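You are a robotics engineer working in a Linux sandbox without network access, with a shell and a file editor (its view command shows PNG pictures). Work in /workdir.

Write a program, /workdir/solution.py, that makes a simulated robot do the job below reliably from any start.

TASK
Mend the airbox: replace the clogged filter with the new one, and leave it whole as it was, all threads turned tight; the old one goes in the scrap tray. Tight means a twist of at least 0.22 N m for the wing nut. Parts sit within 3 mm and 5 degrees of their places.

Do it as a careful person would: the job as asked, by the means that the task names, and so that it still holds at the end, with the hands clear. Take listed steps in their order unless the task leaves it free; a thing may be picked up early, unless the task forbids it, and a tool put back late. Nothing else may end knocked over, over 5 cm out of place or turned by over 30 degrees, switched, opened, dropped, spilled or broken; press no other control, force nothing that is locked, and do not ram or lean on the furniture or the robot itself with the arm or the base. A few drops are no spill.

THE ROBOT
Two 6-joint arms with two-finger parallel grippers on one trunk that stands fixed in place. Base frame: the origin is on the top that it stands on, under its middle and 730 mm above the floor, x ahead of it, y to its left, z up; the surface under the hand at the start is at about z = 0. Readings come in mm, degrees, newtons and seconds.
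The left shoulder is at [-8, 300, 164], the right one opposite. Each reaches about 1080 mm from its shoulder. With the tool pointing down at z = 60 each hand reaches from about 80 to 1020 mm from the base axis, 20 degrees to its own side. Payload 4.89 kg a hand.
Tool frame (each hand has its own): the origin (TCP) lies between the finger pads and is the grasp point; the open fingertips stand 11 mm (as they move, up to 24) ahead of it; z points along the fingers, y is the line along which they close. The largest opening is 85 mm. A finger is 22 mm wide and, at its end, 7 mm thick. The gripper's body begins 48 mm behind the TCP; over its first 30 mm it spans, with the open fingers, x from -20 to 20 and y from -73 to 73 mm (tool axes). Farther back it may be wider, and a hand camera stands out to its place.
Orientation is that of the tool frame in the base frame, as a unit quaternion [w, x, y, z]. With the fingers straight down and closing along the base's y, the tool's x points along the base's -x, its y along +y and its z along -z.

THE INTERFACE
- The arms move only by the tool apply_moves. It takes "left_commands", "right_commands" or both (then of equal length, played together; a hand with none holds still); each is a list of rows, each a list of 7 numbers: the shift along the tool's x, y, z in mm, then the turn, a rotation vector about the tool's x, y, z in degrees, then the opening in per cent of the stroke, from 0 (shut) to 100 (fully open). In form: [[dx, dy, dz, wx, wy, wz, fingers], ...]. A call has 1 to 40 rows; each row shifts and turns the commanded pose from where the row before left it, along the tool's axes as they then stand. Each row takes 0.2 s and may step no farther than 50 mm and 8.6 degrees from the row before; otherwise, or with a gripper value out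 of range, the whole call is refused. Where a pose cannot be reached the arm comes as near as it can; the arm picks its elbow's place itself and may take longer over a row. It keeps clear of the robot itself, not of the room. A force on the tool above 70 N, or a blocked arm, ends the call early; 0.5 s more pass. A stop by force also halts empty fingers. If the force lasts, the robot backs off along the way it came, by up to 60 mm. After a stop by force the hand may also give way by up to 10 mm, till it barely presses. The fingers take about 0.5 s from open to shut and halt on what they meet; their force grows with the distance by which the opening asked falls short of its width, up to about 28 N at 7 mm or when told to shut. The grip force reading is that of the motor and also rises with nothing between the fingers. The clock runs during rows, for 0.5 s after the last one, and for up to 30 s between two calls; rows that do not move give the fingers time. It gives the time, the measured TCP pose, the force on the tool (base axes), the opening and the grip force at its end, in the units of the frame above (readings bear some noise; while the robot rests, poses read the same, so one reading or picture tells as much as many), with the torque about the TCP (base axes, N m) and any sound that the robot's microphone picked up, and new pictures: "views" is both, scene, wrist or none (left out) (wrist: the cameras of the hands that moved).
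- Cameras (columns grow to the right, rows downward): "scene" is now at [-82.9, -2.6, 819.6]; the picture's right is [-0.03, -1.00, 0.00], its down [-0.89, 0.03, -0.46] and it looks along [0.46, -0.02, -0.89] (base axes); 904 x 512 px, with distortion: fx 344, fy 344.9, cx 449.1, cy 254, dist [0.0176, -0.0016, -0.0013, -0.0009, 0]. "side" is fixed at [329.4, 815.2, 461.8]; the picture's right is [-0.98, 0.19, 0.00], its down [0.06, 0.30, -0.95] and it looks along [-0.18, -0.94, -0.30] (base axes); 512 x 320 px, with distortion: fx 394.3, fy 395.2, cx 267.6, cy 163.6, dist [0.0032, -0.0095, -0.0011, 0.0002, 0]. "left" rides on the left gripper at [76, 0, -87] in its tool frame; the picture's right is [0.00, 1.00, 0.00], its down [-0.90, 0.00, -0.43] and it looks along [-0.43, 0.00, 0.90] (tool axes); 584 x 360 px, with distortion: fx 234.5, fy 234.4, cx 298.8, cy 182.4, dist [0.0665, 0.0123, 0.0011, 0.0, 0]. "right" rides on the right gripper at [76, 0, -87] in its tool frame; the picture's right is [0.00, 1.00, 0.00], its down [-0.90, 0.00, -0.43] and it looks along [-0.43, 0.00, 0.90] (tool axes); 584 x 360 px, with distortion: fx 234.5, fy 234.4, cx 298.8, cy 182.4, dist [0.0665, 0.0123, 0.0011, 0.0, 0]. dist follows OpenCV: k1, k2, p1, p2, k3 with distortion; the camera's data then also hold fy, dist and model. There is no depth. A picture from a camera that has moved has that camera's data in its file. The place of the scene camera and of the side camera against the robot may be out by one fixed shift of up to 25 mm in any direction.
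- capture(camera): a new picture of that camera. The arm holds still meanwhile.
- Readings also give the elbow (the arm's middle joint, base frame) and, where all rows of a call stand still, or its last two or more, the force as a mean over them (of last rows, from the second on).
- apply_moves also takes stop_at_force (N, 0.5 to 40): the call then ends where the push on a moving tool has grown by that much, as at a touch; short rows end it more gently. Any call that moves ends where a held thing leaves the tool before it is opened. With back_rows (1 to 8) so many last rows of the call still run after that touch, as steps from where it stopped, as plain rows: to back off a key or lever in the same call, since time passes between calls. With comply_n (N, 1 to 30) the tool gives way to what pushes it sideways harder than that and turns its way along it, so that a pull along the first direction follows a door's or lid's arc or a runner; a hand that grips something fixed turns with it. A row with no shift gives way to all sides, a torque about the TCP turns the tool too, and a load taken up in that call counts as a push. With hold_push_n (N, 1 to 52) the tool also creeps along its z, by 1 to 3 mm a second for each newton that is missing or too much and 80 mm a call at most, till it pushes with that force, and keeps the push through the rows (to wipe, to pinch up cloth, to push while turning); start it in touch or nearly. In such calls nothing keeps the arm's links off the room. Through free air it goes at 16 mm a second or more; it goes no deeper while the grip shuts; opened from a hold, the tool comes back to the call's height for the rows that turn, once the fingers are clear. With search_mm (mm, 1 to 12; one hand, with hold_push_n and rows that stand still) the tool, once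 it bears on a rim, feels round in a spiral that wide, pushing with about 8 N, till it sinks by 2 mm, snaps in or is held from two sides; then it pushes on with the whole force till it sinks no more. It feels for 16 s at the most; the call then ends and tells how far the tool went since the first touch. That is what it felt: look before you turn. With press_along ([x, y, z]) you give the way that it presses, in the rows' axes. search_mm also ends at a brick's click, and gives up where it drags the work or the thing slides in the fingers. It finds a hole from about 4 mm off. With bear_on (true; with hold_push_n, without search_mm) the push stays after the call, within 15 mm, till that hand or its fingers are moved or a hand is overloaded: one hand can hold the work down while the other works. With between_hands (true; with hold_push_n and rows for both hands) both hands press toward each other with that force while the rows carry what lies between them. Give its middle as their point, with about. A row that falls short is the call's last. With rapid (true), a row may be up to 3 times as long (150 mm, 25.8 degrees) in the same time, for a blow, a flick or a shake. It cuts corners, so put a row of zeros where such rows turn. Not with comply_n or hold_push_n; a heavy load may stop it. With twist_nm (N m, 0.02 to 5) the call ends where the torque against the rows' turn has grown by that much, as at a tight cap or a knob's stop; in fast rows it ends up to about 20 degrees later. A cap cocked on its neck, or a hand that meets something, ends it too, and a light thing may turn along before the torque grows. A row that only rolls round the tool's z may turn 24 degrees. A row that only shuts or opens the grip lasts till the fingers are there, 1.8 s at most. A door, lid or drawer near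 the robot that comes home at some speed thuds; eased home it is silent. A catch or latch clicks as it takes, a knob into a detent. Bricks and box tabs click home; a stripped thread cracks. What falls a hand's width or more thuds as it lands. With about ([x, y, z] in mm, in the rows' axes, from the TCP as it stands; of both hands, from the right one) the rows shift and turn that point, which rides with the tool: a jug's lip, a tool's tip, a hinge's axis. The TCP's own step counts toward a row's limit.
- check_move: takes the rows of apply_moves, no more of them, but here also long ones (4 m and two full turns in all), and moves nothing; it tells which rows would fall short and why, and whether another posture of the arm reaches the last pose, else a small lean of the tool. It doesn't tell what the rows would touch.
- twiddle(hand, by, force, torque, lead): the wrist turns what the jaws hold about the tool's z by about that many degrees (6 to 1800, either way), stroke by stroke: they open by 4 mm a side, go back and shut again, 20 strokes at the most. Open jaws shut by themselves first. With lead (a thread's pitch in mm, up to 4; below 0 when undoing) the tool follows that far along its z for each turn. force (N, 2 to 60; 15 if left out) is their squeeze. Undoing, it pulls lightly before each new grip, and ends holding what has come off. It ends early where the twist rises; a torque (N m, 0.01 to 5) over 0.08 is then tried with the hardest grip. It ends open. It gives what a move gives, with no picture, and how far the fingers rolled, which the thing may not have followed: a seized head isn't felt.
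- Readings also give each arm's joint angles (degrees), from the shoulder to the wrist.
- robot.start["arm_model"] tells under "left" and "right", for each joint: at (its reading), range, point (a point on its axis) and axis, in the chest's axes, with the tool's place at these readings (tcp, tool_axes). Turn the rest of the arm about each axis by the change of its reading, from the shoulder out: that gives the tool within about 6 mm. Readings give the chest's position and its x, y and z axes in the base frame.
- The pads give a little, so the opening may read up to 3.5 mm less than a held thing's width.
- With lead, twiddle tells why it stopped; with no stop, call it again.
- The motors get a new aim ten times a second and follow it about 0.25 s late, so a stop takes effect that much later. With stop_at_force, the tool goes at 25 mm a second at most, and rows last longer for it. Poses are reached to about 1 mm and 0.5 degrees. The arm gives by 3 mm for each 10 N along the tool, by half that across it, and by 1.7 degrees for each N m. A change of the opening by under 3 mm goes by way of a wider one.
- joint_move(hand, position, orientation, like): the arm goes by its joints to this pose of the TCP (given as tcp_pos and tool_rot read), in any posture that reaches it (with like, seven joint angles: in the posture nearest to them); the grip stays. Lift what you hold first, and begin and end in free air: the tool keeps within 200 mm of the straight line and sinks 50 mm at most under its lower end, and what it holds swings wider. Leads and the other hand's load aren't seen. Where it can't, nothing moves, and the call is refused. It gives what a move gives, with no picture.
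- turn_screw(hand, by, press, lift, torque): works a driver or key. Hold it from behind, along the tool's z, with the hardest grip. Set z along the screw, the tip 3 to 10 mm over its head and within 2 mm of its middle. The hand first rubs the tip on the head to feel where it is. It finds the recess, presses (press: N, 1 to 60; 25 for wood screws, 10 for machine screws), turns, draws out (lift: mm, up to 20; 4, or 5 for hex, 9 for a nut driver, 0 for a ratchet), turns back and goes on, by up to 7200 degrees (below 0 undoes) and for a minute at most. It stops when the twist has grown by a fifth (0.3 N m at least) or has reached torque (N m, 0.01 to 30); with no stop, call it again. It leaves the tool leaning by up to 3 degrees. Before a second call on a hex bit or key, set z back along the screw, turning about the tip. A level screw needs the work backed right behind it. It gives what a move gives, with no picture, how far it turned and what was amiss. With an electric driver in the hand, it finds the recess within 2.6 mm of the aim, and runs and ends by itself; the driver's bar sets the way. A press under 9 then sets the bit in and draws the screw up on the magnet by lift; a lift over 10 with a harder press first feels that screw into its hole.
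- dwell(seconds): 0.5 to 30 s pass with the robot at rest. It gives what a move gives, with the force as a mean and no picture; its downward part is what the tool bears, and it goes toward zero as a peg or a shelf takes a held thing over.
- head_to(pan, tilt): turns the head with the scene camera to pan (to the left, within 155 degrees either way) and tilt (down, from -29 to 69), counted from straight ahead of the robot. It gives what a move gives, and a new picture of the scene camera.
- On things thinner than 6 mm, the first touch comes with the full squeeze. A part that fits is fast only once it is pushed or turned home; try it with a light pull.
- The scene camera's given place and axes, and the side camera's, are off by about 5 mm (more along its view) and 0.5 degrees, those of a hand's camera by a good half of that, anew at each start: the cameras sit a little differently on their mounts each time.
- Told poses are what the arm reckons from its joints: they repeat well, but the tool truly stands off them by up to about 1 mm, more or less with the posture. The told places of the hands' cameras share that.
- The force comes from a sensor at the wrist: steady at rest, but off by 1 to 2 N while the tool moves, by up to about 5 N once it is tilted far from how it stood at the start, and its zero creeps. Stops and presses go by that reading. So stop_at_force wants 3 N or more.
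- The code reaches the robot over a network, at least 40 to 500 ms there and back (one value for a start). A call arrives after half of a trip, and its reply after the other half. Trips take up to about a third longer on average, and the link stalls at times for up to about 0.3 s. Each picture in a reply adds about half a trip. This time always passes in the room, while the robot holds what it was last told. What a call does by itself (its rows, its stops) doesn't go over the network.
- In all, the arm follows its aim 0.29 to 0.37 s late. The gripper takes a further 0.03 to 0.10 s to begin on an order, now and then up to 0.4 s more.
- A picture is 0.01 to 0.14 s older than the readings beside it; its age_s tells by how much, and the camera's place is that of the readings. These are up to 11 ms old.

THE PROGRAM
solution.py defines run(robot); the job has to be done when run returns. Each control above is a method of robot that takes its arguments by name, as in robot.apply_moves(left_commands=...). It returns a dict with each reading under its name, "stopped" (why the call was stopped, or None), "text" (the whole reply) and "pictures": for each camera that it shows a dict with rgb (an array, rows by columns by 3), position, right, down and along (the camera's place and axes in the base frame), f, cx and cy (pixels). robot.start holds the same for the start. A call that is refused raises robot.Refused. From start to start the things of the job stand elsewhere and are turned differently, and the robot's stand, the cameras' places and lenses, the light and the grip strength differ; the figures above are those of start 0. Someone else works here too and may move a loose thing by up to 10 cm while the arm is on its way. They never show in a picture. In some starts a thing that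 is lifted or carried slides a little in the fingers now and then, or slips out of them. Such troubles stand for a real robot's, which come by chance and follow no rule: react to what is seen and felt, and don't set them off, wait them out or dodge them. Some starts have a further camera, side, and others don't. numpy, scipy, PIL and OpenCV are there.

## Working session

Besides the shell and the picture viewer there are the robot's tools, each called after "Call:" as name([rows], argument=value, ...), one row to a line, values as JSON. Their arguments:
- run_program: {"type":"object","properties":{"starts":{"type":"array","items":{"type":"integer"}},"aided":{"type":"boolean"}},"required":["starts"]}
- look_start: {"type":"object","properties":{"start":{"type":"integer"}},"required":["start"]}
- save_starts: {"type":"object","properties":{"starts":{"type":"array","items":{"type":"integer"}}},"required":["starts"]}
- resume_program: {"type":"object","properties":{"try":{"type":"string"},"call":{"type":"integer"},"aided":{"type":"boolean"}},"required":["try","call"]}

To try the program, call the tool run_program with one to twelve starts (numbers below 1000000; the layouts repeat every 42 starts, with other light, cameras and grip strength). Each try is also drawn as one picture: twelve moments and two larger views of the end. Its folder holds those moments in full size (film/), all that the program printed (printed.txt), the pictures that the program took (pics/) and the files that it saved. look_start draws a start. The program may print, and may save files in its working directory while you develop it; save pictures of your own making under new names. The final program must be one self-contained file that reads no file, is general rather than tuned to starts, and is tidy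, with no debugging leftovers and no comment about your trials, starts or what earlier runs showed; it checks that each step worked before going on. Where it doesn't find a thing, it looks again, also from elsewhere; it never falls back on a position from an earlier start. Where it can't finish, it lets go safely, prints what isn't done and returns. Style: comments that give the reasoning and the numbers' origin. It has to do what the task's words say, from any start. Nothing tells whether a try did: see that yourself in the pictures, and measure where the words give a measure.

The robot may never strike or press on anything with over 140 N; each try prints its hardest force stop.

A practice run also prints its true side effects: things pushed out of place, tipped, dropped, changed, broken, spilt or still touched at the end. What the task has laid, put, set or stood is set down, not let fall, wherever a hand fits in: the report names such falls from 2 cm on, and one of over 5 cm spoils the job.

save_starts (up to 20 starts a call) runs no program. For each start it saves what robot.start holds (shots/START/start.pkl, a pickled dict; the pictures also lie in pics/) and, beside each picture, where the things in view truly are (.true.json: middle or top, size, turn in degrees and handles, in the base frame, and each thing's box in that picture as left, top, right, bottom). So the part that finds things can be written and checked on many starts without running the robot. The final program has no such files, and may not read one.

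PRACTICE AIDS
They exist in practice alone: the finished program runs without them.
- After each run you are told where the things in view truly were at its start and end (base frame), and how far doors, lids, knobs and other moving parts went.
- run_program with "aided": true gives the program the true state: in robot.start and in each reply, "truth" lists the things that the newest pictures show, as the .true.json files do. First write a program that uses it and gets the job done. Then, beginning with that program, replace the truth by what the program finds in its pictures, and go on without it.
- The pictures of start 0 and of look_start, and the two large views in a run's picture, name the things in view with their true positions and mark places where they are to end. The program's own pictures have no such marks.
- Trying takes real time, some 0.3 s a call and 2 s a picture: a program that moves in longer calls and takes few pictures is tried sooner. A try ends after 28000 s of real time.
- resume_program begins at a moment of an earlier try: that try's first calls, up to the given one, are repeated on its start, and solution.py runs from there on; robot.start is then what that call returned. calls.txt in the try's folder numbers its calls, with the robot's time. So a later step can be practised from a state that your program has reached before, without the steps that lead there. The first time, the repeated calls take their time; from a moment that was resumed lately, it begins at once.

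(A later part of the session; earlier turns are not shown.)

```bash
cd /workdir && wc -l src/*.py && cat build.py && cat oj.py && cat t49.py
```

```text
   40 src/a_head.py
  215 src/b_geom.py
  219 src/c_arm.py
  107 src/d0_shapes.py
   67 src/d_parts.py
  362 src/e_eyes.py
  629 src/f_job.py
 1639 total
import sys,glob
parts=sorted(glob.glob('src/[a-y]*_*.py'))
s=''.join(open(p).read() for p in parts)
for extra in sys.argv[1:]: s+='\n\n'+open(extra).read()
open('solution.py','w').write(s)
"offline job: job(side, stud, tray, leaflet, idle_heading)"
import glob,numpy as np,pickle,time
src=''.join(open(p).read() for p in sorted(glob.glob('src/[a-y]*_*.py')))
exec(compile(src,'all','exec'))
np.set_printoptions(precision=1,suppress=True,linewidth=200)
class FakeArm(Arm):
    def __init__(s,side,aim): s.side=side;s.aim=aim;s.opening=85.;s.load=np.zeros((0,4));s.w=85.;s.trail=[]
    pose=property(lambda s:s.aim);width=property(lambda s:s.w);roll=property(lambda s:posture(s.side,s.aim).roll)
    def accepts(s,path): return True
    def follow(s,path,rest=0,**o):
        path=list(path);s.trail+=path
        if path: s.aim=path[-1]
        return True
TABLES={'A':((-70,-700),(630,500)),'B':((-330,-500),(370,700)),'C':((-130,-600),(570,600))}
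def job(n):
    st=pickle.load(open(f'shots/{n}/start.pkl','rb'));import json
    T={}
    for f in glob.glob(f'shots/{n}/pics/*.true.json'):
        d=json.load(open(f))
        for t in (d if isinstance(d,list) else d.get('things',d.get('truth'))): T.setdefault(t['name'],t)
    j=Job.__new__(Job);j.parts=j.nut,j.cover,j.old,j.new=new_parts();j.grip=j.taken_as=None
    c=lambda k:T[k].get('centre') or T[k]['top']
    j.stud=at_height(c('airbox cover') if 'airbox cover' in T else (130,-100),0);j.cover_yaw=90.
    lay='A' if j.stud[1]<-50 else 'B' if j.stud[1]>50 else 'C'
    j.tray=upright({'A':(140,230),'B':(160,-230),'C':(360,-330)}[lay],0,90)
    j.leaflet=upright(c('leaflet'),0,T['leaflet']['yaw']) if 'leaflet' in T and lay!='B' else None
    j.table=tuple(np.array(x,float) for x in TABLES[lay]);j.stack_up(90.)
    if 'new filter' in T: j.new.pose=upright(c('new filter'))
    side='left' if lay=='A' else 'right';other='right' if lay=='A' else 'left'
    j.arm=FakeArm(side,rolled_to(side,at_height(j.stud,225),-UP,165));j.idle=FakeArm(other,None);j.idle.aim=j.idle.folded(0.)
    j.arms=[j.arm,j.idle];j.limit_backswing();j.make_way();j.lay=lay
    j.regard=lambda part:None;j.has_moved=lambda part:False
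    return j
from oj import *
for n in list(range(0,42)):
    j=job(n);t0=time.time();out=[]
    for part in (j.nut,j.cover):
        g=inverse(pinch_pose(part.pinch,0,0));j.arm.aim=rolled_to(j.arm.side,at_height(j.stud,191+g.p[2]),-UP,165 if part is j.nut else -22)
        j.hold(part,g);j.arm.w=part.pinch.width;j.arm.opening=0
        pl=next(j.side_places(part),None)
        if pl is None: out.append('NONE');continue
        m=j.placings(pl.p,(0,45),j.obstacles())[0][0]
        ok=j.carry(part,pl,35.)
        out.append(f'{pl.p[:2]} m{m:.0f} {ok}');j.hold(part,None);part.pose=pl
    print(n,j.lay,out,f'{time.time()-t0:.1f}s')
```

```bash
cd /workdir && sed -n 1,520p src/f_job.py
```

```text
# ---------------------------------------------------------------------------- the job

HOVER = 55.0                       # from this far back the hand looks at a part before it takes it
OVER_STUD = STUD_TOP + 22          # a part may hang 12 mm lower than it did and still pass over it
AROUND_WINGS = 2 * NUT_R + 9        # the opening at which the fingers can swing round the nut
SLANT = 63.0                       # the most that the hand leans from the vertical
AWKWARD = 30.0                     # what a grip that cannot stand a fallen part up is marked down by, in mm of room
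STANDING = upright((0, 0))
SEEN = 0.3                         # the least certainty of one close view: a good one gives 0.5 to 1.2
TIGHT = 0.42                       # N m: about twice the 0.22 asked, as the reading is good to 0.05


class Job:
    def __init__(self, robot):
        self.arms = [Arm(robot, side) for side in MIRROR]
        self.arm = self.idle = None
        self.eyes = Eyes(robot, self.arms)
        self.parts = self.nut, self.cover, self.old, self.new = new_parts()
        self.stud = self.tray = self.leaflet = self.table = None
        self.grip = None           # the held part's pose in the tool frame
        self.taken_as = None       # and its axes before it was taken
        self.cover_yaw = 0.0
        self.rear = None           # the x behind which the elbow must not swing

    def steps(self):
        return [("find the airbox and the tray", self.survey),
                ("take the wing nut off", lambda: self.bring(self.nut, self.set_aside)),
                ("take the cover off", lambda: self.bring(self.cover, self.set_aside)),
                ("put the clogged filter in the tray", lambda: self.bring(self.old, self.scrap)),
                ("fit the new filter", lambda: self.bring(self.new, self.fit)),
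                ("fit the cover", lambda: self.bring(self.cover, self.fit)),
                ("screw the wing nut on tight", lambda: self.bring(self.nut, self.screw_on))]

    # ---- the room

    @property
    def plate(self):
        """The airbox's base; its x runs toward the tray, on whose side the bracket stands."""
        return upright(self.stud, 0.0, heading_of(self.tray.p - self.stud))

    def on_ground(self, places):
        """These places on what lies under them: the table, the airbox's base or the tray's floor."""
        heights = [np.where(box(foot, size)(places * [1, 1, 0] + UP) < 0, z, 0.0)
                   for foot, size, z in ((self.plate, PLATE_SIZE, PLATE_SIZE[2]), (self.tray, TRAY_SIZE, TRAY_FLOOR))]
        return np.column_stack([places[:, :2], sum(heights)])

    def obstacles(self, *without):
        found = [balls(MAST), self.idle.as_obstacle(), lambda P: P[:, 0] - self.rear]
        if "airbox" not in without:        # the bracket with its pipe, the dish and the stud
            found += [box(compose(self.plate, upright((24, 0))), (86, 68, 72)),
                      drum(upright(self.stud, 62), 48, 22), drum(upright(self.stud), 3, STUD_TOP)]
        found += [part.obstacle() for part in self.parts if part.pose and part not in without]
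        found.append((walls if "tray" in without else box)(self.tray, TRAY_SIZE))
        if self.leaflet:
            found.append(lectern(self.leaflet))
        return found

    def on_stud(self, part):
        return apart(part.pose.p, self.stud) < 12 and part.pose.p[2] > part.seat_z - 6

    def stack(self):
        return [part for part in self.parts if part.pose and self.on_stud(part)]

    def over_stud(self, z, roll):
        return rolled_to(self.arm.side, at_height(self.stud, z), -UP, roll)

    def free_spots(self, part, radii, toward):
        """Places on the table round the airbox: those with room, far from its edges and near `toward` first."""
        spots = np.array([at_height(self.stud, 0) + r * level(h) for r in radii for h in range(0, 360, 10)])
        feet = [drum(upright(foot), 170, 200) for foot in SHOULDER.values()]
        plate = box(self.plate, PLATE_SIZE)
        free = np.min([obstacle(spots + 10 * UP) for obstacle in [*self.obstacles(), plate, *feet]], axis=0)
        inland = np.minimum(spots[:, :2] - self.table[0], self.table[1] - spots[:, :2]).min(axis=1)
        merit = (np.minimum(free - part.radius, 60) + 0.4 * np.minimum(inland, 200)
                 - 0.15 * np.linalg.norm(spots - at_height(toward, 0), axis=1))
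        in_sight = spots[:, 0] > 90        # the cameras see little behind the shoulders
        usable = (free > part.radius) & (inland > part.radius + 20) & in_sight
        return spots[usable][np.argsort(-merit[usable])]

    def survey(self):
        """Both hands look round from over the table; then one arm makes way and the other finds the stud."""
        eyes = self.eyes
        for x, rolls in ((340, (-100, 80)), (320, (160, -20)), (440, (-100, 80))):
            for arm in sorted(self.arms, key=lambda arm: abs(arm.aim.p[1])):
                others = [balls(MAST)] + [other.as_obstacle() for other in self.arms if other is not arm]
                m = MIRROR[arm.side]
                for roll in rolls:
                    arm.travel(rolled_to(arm.side, np.array([x, -230 * m, 480]), -UP, roll * m), others)
                    eyes.overview.append(eyes.look(arm))
            airbox = eyes.find_standing(self.cover.shape, SEAT_Z, 0.5)
            self.tray = eyes.find_standing(tray_shape(), 0.0, 1.0, range(0, 180, 45))
            if airbox and self.tray:
                break
        else:
            raise Trouble("they are nowhere to be seen")
        self.stud, self.leaflet = airbox.p, eyes.find_leaflet()
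        self.stack_up(0.0)
        self.arm, self.idle = self.arms if self.tray.p[1] > self.stud[1] else self.arms[::-1]
        self.limit_backswing()
        heading = posture(self.idle.side, self.idle.aim).heading
        self.idle.travel(self.idle.folded(heading), [balls(MAST), self.arm.as_obstacle()])
        self.make_way()
        views = self.look_twice(self.stud, 300) + self.look_twice(self.stud, 215)
        if not views:
            raise Trouble("the airbox is out of reach")
        nut = eyes.find_stud(self.cover, self.nut, views)
        self.stud, self.cover_yaw = nut.p, heading_of(nut.R[:, 0])
        self.stack_up(self.cover_yaw)
        eyes.overview += views
        self.leaflet, self.table = self.leaflet or eyes.find_leaflet(), eyes.find_table()
        self.new.pose = eyes.find_standing(self.new.shape, 0.0, 0.5)

    def limit_backswing(self):
        """A wall or post may stand unseen behind the robot, so the elbow gets only the room that it needs.

        It swings farthest back over the tray; leaning the hand outward there saves 60 mm.
        """
        side = self.arm.side
        leant = pointing_down(heading_of(self.tray.p - SHOULDER[side]), self.old.lean)
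        chain = base_balls(side, posture(side, Pose(at_height(self.tray.p, 130), leant)))
        self.rear = min((chain[:, 0] - chain[:, 3]).min(), -150) - ROOM - 8     # the shoulder itself needs 150

    def stack_up(self, yaw):
        for part in (self.nut, self.cover, self.old):
            part.pose = upright(self.stud, part.seat_z, yaw)

    def make_way(self, part=None):
        """Turn the folded arm, no farther than the airbox and this part need, and not into the leaflet."""
        idle, sense = self.idle, MIRROR[self.idle.side]
        start = posture(idle.side, idle.aim).heading
        airbox = [drum(upright(self.stud), 135, 330), drum(upright(self.stud), 85, 600)]

        def leaflet_gap(heading):
            return min(ROOM, idle.clearance(idle.folded(heading), [lectern(self.leaflet)], 0.0)) if self.leaflet else ROOM

        def merit(heading):
            room = idle.clearance(idle.folded(heading), airbox, 0.0) - 4
            if part:
                in_the_way = [idle.as_obstacle(idle.folded(heading))]
                room = min([room] + [m for m, _ in self.grasps(part, part.pose, in_the_way)[:1]])
            return min(room, ROOM + 6) - 0.04 * abs(heading - start)
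        outward = [h for h in sense * np.arange(0, -151, -15.0)
                   if min(map(leaflet_gap, np.linspace(start, h, 12))) > leaflet_gap(start) - 2]
        best = max([start, *outward], key=merit)
        if best != start:
            idle.follow([idle.folded(h) for h in np.linspace(start, best, int(abs(best - start) / 6) + 2)[1:]])

    # ---- looking for a part

    def look_twice(self, xy, height):
        """Two views from over a place, at opposite rolls and as near as there is room for; or none."""
        arm, obstacles = self.arm, self.obstacles()
        arm.opening = STROKE
        offsets = sorted((aside + rise * UP for aside in ASIDE for rise in np.arange(0, CEILING - height, 40)),
                         key=lambda offset: np.linalg.norm(offset * [1.5, 1.5, 1]))
        pairs = ([rolled_to(arm.side, at_height(xy, height) + offset, -UP, r)
                  for r in sorted((roll, roll - 180), key=lambda r: abs(r - arm.roll))]
                 for offset, roll in product(offsets, (90, 45, 135, 10)))
        roomy = (pair for pair in pairs if all(arm.clearance(pose, obstacles) > ROOM / 2 for pose in pair))
        for pair in islice(roomy, 6):
            views = [self.eyes.look(arm) for pose in pair if arm.try_travel(pose, obstacles)]
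            if len(views) == 2:
                return views
        return []

    def look_closely(self, part, pose):
        """Check a part's rough pose from near by, and keep the exact one. True if it is there."""
        middle = part.shape.middle_at(pose)
        part.pose = pose
        views, part.pose = self.look_twice(middle, middle[2] + part.radius + 60), None
        if not views:
            return False
        places = self.on_ground(grid(middle, part.radius, part.radius / 4))
        sure, pose = self.eyes.find_fallen(part, views, places, self.stud, pose)
        if sure < 1.5 * SEEN:
            return False
        if part is not self.nut:
            pose = squared_up(pose, self.cover_yaw)
        if tilt_of(pose) < 10:             # then it stands, and most likely on the stud or on the table
            middle, z = part.shape.middle_at(pose), pose.p[2]
            threaded = apart(middle, self.stud) < 5 and z > part.seat_z - 6
            pose = upright(self.stud if threaded else middle, z * (z > 2.5), heading_of(pose.R[:, 0]))
        part.pose = pose
        return True

    def search(self, part, last_seen):
        """Look for a lost part: where it was last seen, then all round the airbox and the tray."""
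        ring = [self.stud + r * level(h) for r, step in ((150, 90), (330, 45)) for h in range(0, 360, step)]
        refuted = []
        for station in [last_seen, self.tray.p, *(spot for spot in ring if spot[0] > 0)]:
            views = self.look_twice(station, 250)
            for _ in range(2 if views else 0):
                places = self.on_ground(grid(station, 200, part.shape.size / 6))
                for wrong in refuted:
                    places = places[np.hypot(*(places - wrong)[:, :2].T) > part.radius]
                sure, pose = self.eyes.find_fallen(part, views, places, self.stud, upright(self.stud, part.seat_z))
                if sure < 0.7 * SEEN:
                    break
                if self.look_closely(part, pose):
                    return
                refuted.append(part.shape.middle_at(pose))
        raise Trouble("it is nowhere to be seen")

    def has_moved(self, part, slack=0.0):
        """Look whether the part is where it is thought to be."""
        before, on_stud = part.pose, self.on_stud(part)
        sure, pose = self.eyes.find_again(part, self.eyes.look(self.arm), on_stud)
        if sure < SEEN:
            if part.misses > 1:            # each search has found it again, so it is only hidden from here
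                return False
            raise Trouble("it is no longer there")
        if part is not self.nut:
            before, pose = (squared_up(each, heading_of(before.R[:, 0])) for each in (before, pose))
        shift = np.linalg.norm(part.shape.middle_at(pose) - part.shape.middle_at(before))
        # One view places a standing part to 1.5 mm; the nut, a fallen part or a height on the stud only to 3.5 mm.
        rough = on_stud or part is self.nut or tilt_of(before) > 8
        if shift < (4.0 if rough else 2.0) + slack and angle_between(pose.R, before.R) < 8 + slack:
            return False
        part.pose = pose
        if part is self.nut and not self.look_closely(part, pose):
            raise Trouble("it is no longer there")
        return True

    # ---- taking and carrying

    def bring(self, part, finish):
        """Take the part and finish with it; if that goes wrong, see where it is now and begin anew."""
        last_seen = self.stud
        for _ in range(12):
            if part.pose is None:
                self.search(part, last_seen)
            try:
                self.take(part)
                return finish(part)
            except Trouble as trouble:
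                print(f"{part.name}: {trouble}")
                part.misses += 1
                last_seen = self.let_go(part)
        raise Trouble(f"the {part.name} could not be handled")

    def let_go(self, part):
        """Get the hand empty and clear; what it still holds is set down. Tells where the part was last."""
        arm = self.arm
        if self.grip and arm.width > EMPTY:
            with suppress(Trouble):
                self.lift(part)
                self.set_aside(part)
                return part.pose.p
        if self.grip and arm.width > EMPTY:
            with suppress(Trouble):
                arm.feel(raised(arm.aim, -arm.aim.p[2]), 2.0)
        last_seen = (part.pose or arm.aim).p
        self.hold(part, None)
        arm.set_fingers(min(STROKE, arm.width + 22))
        if arm.aim.p[2] < 230 and arm.accepts([backed_off(arm.aim, HOVER + 20)]):
            arm.follow(arm.line(backed_off(arm.aim, HOVER), 5.0), stop_at_force=8.0)
        return last_seen

    def grasps(self, part, pose, obstacles, pinch=None):
        """(merit, tool pose) for a part at `pose`, the best first: with room, little lean and a slack wrist."""
        arm, pinch, found = self.arm, pinch or part.pinch_at(pose), []
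        for yaw, lean in product(pinch.yaws, pinch.leans):
            tool = compose(pose, pinch_pose(pinch, yaw, lean))
            joints, slant = posture(arm.side, tool), 180 - tilt_of(tool)
            if joints and slant < SLANT and abs(tool.R[2, 1]) < 0.3 + 0.4 * (pose.p[2] > 70):
                cost = 0.02 * abs(joints.roll) + 0.3 * max(abs(lean), slant)
                if tilt_of(pose) > FALLEN:         # with other leans, wrist or camera would meet the table
                    cost += AWKWARD * (part is not self.nut and not -60 <= lean <= 30)     # as it is stood up
                elif part.lean is not None:
                    cost += 3 * abs(lean - part.lean)
                found.append((cost, tool))
        # A large fallen part may lean on something, and the model's balls are some 6 mm larger than the hand.
        least, ranked = 3 if part is self.nut else -6 * (tilt_of(pose) > 8), []
        for cost, tool in sorted(found, key=lambda item: item[0]):
            if sum(merit > ROOM + 8 - cost for merit, _ in ranked) >= 4:
                break
            room = min(arm.clearance(backed_off(tool, d), obstacles, pinch.width + 24) for d in (0, HOVER))
            ranked.append((min(room, ROOM + 8) - cost - 1000 * (room < least), tool))
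        return sorted(ranked, key=lambda item: -item[0])

    def approach(self, part, stack):
        """Bring the open hand over the part. Gives the pinch and the tool pose that grips it."""
        arm, obstacles = self.arm, self.obstacles(part, *stack, "tray")
        ways = [(part.pinch_at(part.pose), [part.pose])]
        if part is self.nut and not stack:     # it is small enough to end up close against something
            middle = part.shape.middle_at(part.pose)
            anyhow = ANYHOW, [upright(p, p[2]) for p in self.on_ground(grid(middle, 7, 7))]
            ways = [anyhow] if part.misses > 2 else ways + [anyhow]
        for pinch, poses in ways:
            arm.opening = min(STROKE, pinch.width + 24)
            options = [option for pose in poses for option in self.grasps(part, pose, obstacles, pinch)]
            for merit, tool in sorted(options, key=lambda option: -option[0])[:8]:
                if merit > -500 and arm.try_travel(backed_off(tool, HOVER), self.obstacles(), [tool, raised(tool, 40)]):
                    return pinch, tool
        raise Trouble("there is no way to it")

    def take(self, part):
        if part is self.nut and self.on_stud(part) and tilt_of(part.pose) < 10:
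            return self.unscrew()
        arm = self.arm
        for slack in 0.5 * np.arange(8):       # so that views which disagree do not send the hand to and fro
            self.make_way(part)
            stack = self.stack() if self.on_stud(part) else []
            pinch, tool = self.approach(part, stack)
            if not stack and self.has_moved(part, slack):
                continue
            arm.settle(backed_off(tool, 32))
            if arm.feel(tool, 4.0, 5.0):
                raise Trouble("the fingers met something on their way down")
            if not stack and self.has_moved(part, slack):
                arm.shift(backed_off(arm.aim, HOVER))
                continue
            arm.settle(tool)
            self.close_on(part, pinch)
            self.lift(part)
            return self.regard(part)
        raise Trouble("it does not keep still")

    def close_on(self, part, pinch):
        arm = self.arm
        x, _, z = compose(inverse(arm.pose), part.pose).p      # across them, the pads draw it into place
        grip = Pose(np.array([x, pinch.beside, z]), arm.aim.R.T @ part.pose.R)
        arm.set_fingers(0.0)
        if arm.width < EMPTY or pinch is not ANYHOW and abs(arm.width - pinch.width) > 4.0:
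            raise Trouble(f"the fingers shut to {arm.width} mm instead of {pinch.width}")
        if self.on_stud(part):             # aim where the stud has drawn the hand, so that it does not bind
            arm.shift(Pose(at_height(arm.pose.p, arm.aim.p[2]), arm.aim.R))
        self.hold(part, grip)
        part.misses = 0

    def hold(self, part, grip):
        """Note how the part is held, or with None that it is not."""
        if part.pose:
            self.taken_as = part.pose.R
        self.grip, part.pose = grip, None
        self.arm.load = carried(grip, part.outline()) if grip else np.zeros((0, 4))

    def lift(self, part):
        """Raise the held part straight up, off the stud if it is over it."""
        foot = self.held_at().p
        rise = (OVER_STUD if apart(foot, self.stud) < part.radius + 10 else 40) - foot[2]
        if self.arm.feel(raised(self.arm.aim, max(rise, 15.0)), 5.0, 8.0):
            raise Trouble("it is caught")

    def regard(self, part):
        """See how the part sits in the fingers: it may slide at any time. They hide most of the nut."""
        if part is not self.nut:
            sure, grip = self.eyes.in_hand(part, self.eyes.look(self.arm), self.grip)
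            if sure > SEEN:
                self.hold(part, grip)

    def tool_for(self, place):
        """The tool pose that has the held part at this place."""
        return compose(place, inverse(self.grip))

    def held_at(self):
        return compose(self.arm.pose, self.grip)

    def placings(self, xy, heights, obstacles, rest=STANDING, wanted=None):
        """(merit, pose) for the held part at rest at xy, the best first. The hand needs room at all heights."""
        ranked = []
        for yaw in np.arange(0, 360, 30) + (wanted or 0):
            places = [compose(upright(xy, z, yaw), rest) for z in heights]
            tools = [self.tool_for(place) for place in places]
            if 180 - tilt_of(tools[0]) > SLANT + 5:
                return []
            tools.append(backed_off(tools[0], HOVER))
            room = min(self.arm.clearance(tool, obstacles, self.arm.width + 22) for tool in tools)
            if room > 0:
                turning = abs(posture(self.arm.side, tools[0]).roll - self.arm.roll)
                ranked.append((min(room, ROOM + 8) - 0.02 * turning + 10 * (yaw == wanted), places[0]))
        return sorted(ranked, key=lambda item: -item[0])

    def carry(self, part, place, over):
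        """Carry the held part to `over` mm above a place. False if there is no way there and down.

        It could drop and roll, so it is high only between the stud and a free spot beside the airbox.
        """
        arm, goal, obstacles = self.arm, raised(place, over), self.obstacles()
        low, high = sorted((arm.aim, self.tool_for(goal)), key=lambda tool: tool.p[2])
        if high.p[2] - low.p[2] > 100:
            lead = at_height(high.R @ self.grip.p, 0)
            for spot in self.free_spots(part, [part.radius + 102], low.p):
                foot, top = (Pose(at_height(spot, z) - lead, high.R) for z in (low.p[2] + 5, high.p[2]))
                if (all(arm.clearance(tool, obstacles) > ROOM for tool in (foot, between(foot, top, 0.5), top))
                        and any(arm.routes(low, foot, obstacles, foot.p[2] + 30)) and arm.try_travel(foot, obstacles)):
                    self.regard(part)
                    break
        down = self.tool_for(raised(place, -10.0))
        return arm.try_travel(self.tool_for(goal), obstacles, [down, backed_off(down, HOVER + 20)])

    # ---- putting down

    def stand(self, part, place):
        """Set the held part down at `place`, over which it hangs."""
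        arm = self.arm
        self.regard(part)
        arm.shift(self.tool_for(raised(place, 18.0)))
        if not arm.feel(self.tool_for(raised(place, -20.0)), 1.0):
            raise Trouble("nothing is under it")
        self.release(part, Pose(at_height(self.held_at().p, place.p[2]), place.R))

    def release(self, part, pose):
        arm = self.arm
        self.hold(part, None)
        part.pose = pose
        arm.set_fingers(min(STROKE, arm.width + 22))
        arm.shift(backed_off(arm.aim, HOVER))

    def rests(self, part):
        """The ways to put the held part down: standing or, where its grip does not allow that, tipped over.

        The nut is tipped only so far that it rocks onto its foot, or else laid as it lay.
        """
        angle = 25 if part is self.nut else 90
        tipped = min((turn(self.grip.R[1], sense * angle) for sense in (1, -1)), key=lambda R: R[2] @ self.grip.R[2])
        return [STANDING] + [Pose(part.shape.rest_height(R) * UP - R @ part.shape.middle, R) for R in (tipped, self.taken_as)]

    def side_places(self, part):
        """Poses for it on free table near the airbox: those with room in their order, then the tighter ones."""
        obstacles, spots = self.obstacles(), self.free_spots(part, range(170, 311, 20), self.stud)
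        if part is self.nut and self.cover in self.stack() and self.old in self.stack():
            spots = sorted(spots, key=lambda spot: -min(apart(spot, spots[0]), 130))     # the best is kept for the cover

        def is_handy(place):
            """Whether the next grip can stand it up."""
            return any(merit > -AWKWARD / 2 for merit, _ in self.grasps(part, place, obstacles))
        for rest in self.rests(part):
            lying, tight = tilt_of(rest) > FALLEN, []
            for spot in spots:
                options = self.placings(spot, (0, 45), obstacles, rest)
                for merit, place in islice((each for each in options[:6] if not lying or is_handy(each[1])), 1):
                    if merit > ROOM:
                        yield place
                    else:
                        tight.append((merit, place))
            yield from (place for _, place in sorted(tight, key=lambda option: -option[0]))

    def set_aside(self, part):
        for place in self.side_places(part):
            if self.carry(part, place, 35.0):
                self.stand(part, place)
                if tilt_of(place) < FALLEN:
                    part.pose = upright(part.pose.p, 0.0, heading_of(place.R[:, 0]))
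                self.has_moved(part)
                return
        raise Trouble("there is no free place for it")

    def scrap(self, part):
        """Put it in the tray, a little off the middle if that gives the arm more room."""
        spots = [self.tray.p] + [self.tray.p + 20 * level(h) for h in range(0, 360, 45)]
        for rest in self.rests(part):
            options = [(merit - 0.1 * apart(spot, self.tray.p), place) for spot in spots
                       for merit, place in self.placings(spot, (TRAY_FLOOR, 50), self.obstacles("tray"), rest)[:2]]
            for _, place in sorted(options, key=lambda option: -option[0]):
                if self.carry(part, place, 44.0):
                    self.stand(part, place)
                    if self.has_moved(part) and apart(part.shape.middle_at(part.pose), self.tray.p) > 45:
                        raise Trouble("it is not in the tray")
                    return
        raise Trouble("the tray is out of reach")

    # ---- the stud

    def fit(self, part):
        """Lower filter or cover over the stud, whose tip has to find a hole with 1 mm of play."""
        arm, meets = self.arm, STUD_TOP - part.roof
        if self.grip.R[2, 2] > -0.87:          # held more than 30 degrees askew
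            raise Trouble("it needs a better grip")
        options = self.placings(self.stud, (part.seat_z, OVER_STUD), self.obstacles("airbox", *self.stack()),
                                wanted=self.cover_yaw if part is self.cover else None)
        for _, seat in options:
            if self.carry(part, seat, OVER_STUD - part.seat_z):
                break
        else:
            raise Trouble("it cannot be brought over the stud as it is held")

        def at(z, along=0.0, across=0.0):
            """The part's hole on the stud's axis, and its foot swung so far along and across the pads."""
            R = turn(arm.aim.R[:, 1] * along - arm.aim.R[:, 0] * across, math.degrees(1 / part.roof)) @ seat.R
            return self.tool_for(Pose(at_height(self.stud, z + part.roof) - part.roof * R[:, 2], R))
        for _ in range(4):
            blocked = arm.feel(at(meets + 14), 4.0, 4.0)
            self.regard(part)
            arm.settle(at(self.held_at().p[2] + 10 if blocked else meets + 8))
            if blocked:
                continue
            if not arm.feel(at(meets - 5), 0.5):
                break
            arm.follow([], rest=10, hold_push_n=4, search_mm=4, press_along=arm.downward)
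            self.regard(part)
            if self.held_at().p[2] < meets - 4:
                break
        else:
            raise Trouble("the stud does not find its hole")
        # The foot has 1 mm of play too, round the dish's boss or within its rim, which are 6 mm high.
        for swing in ((0, 0), (1.5, 0), (-1.5, 0), (0, 1.5), (0, -1.5), (3, 0), (-3, 0)):
            if any(swing):
                arm.shift(at(part.seat_z + 9, *swing), rest=1)
            arm.feel(at(part.seat_z - 8, *swing), 1.2)
            self.regard(part)
            if self.held_at().p[2] < part.seat_z + 3:
                break
        else:
            raise Trouble("it does not go down on its seat")
        self.release(part, seat)
        if self.has_moved(part):
            raise Trouble("it is not on its seat")

    def shut_on_hub(self):
        arm, width = self.arm, self.nut.pinch.width
        arm.set_fingers(0.0)
        if abs(arm.width - width) > 2.5:
            raise Trouble(f"the fingers shut to {arm.width} mm instead of {width}")

    def grip_anew(self, z, roll):
        """Swing the open fingers back round the nut and shut them again."""
        arm = self.arm
```

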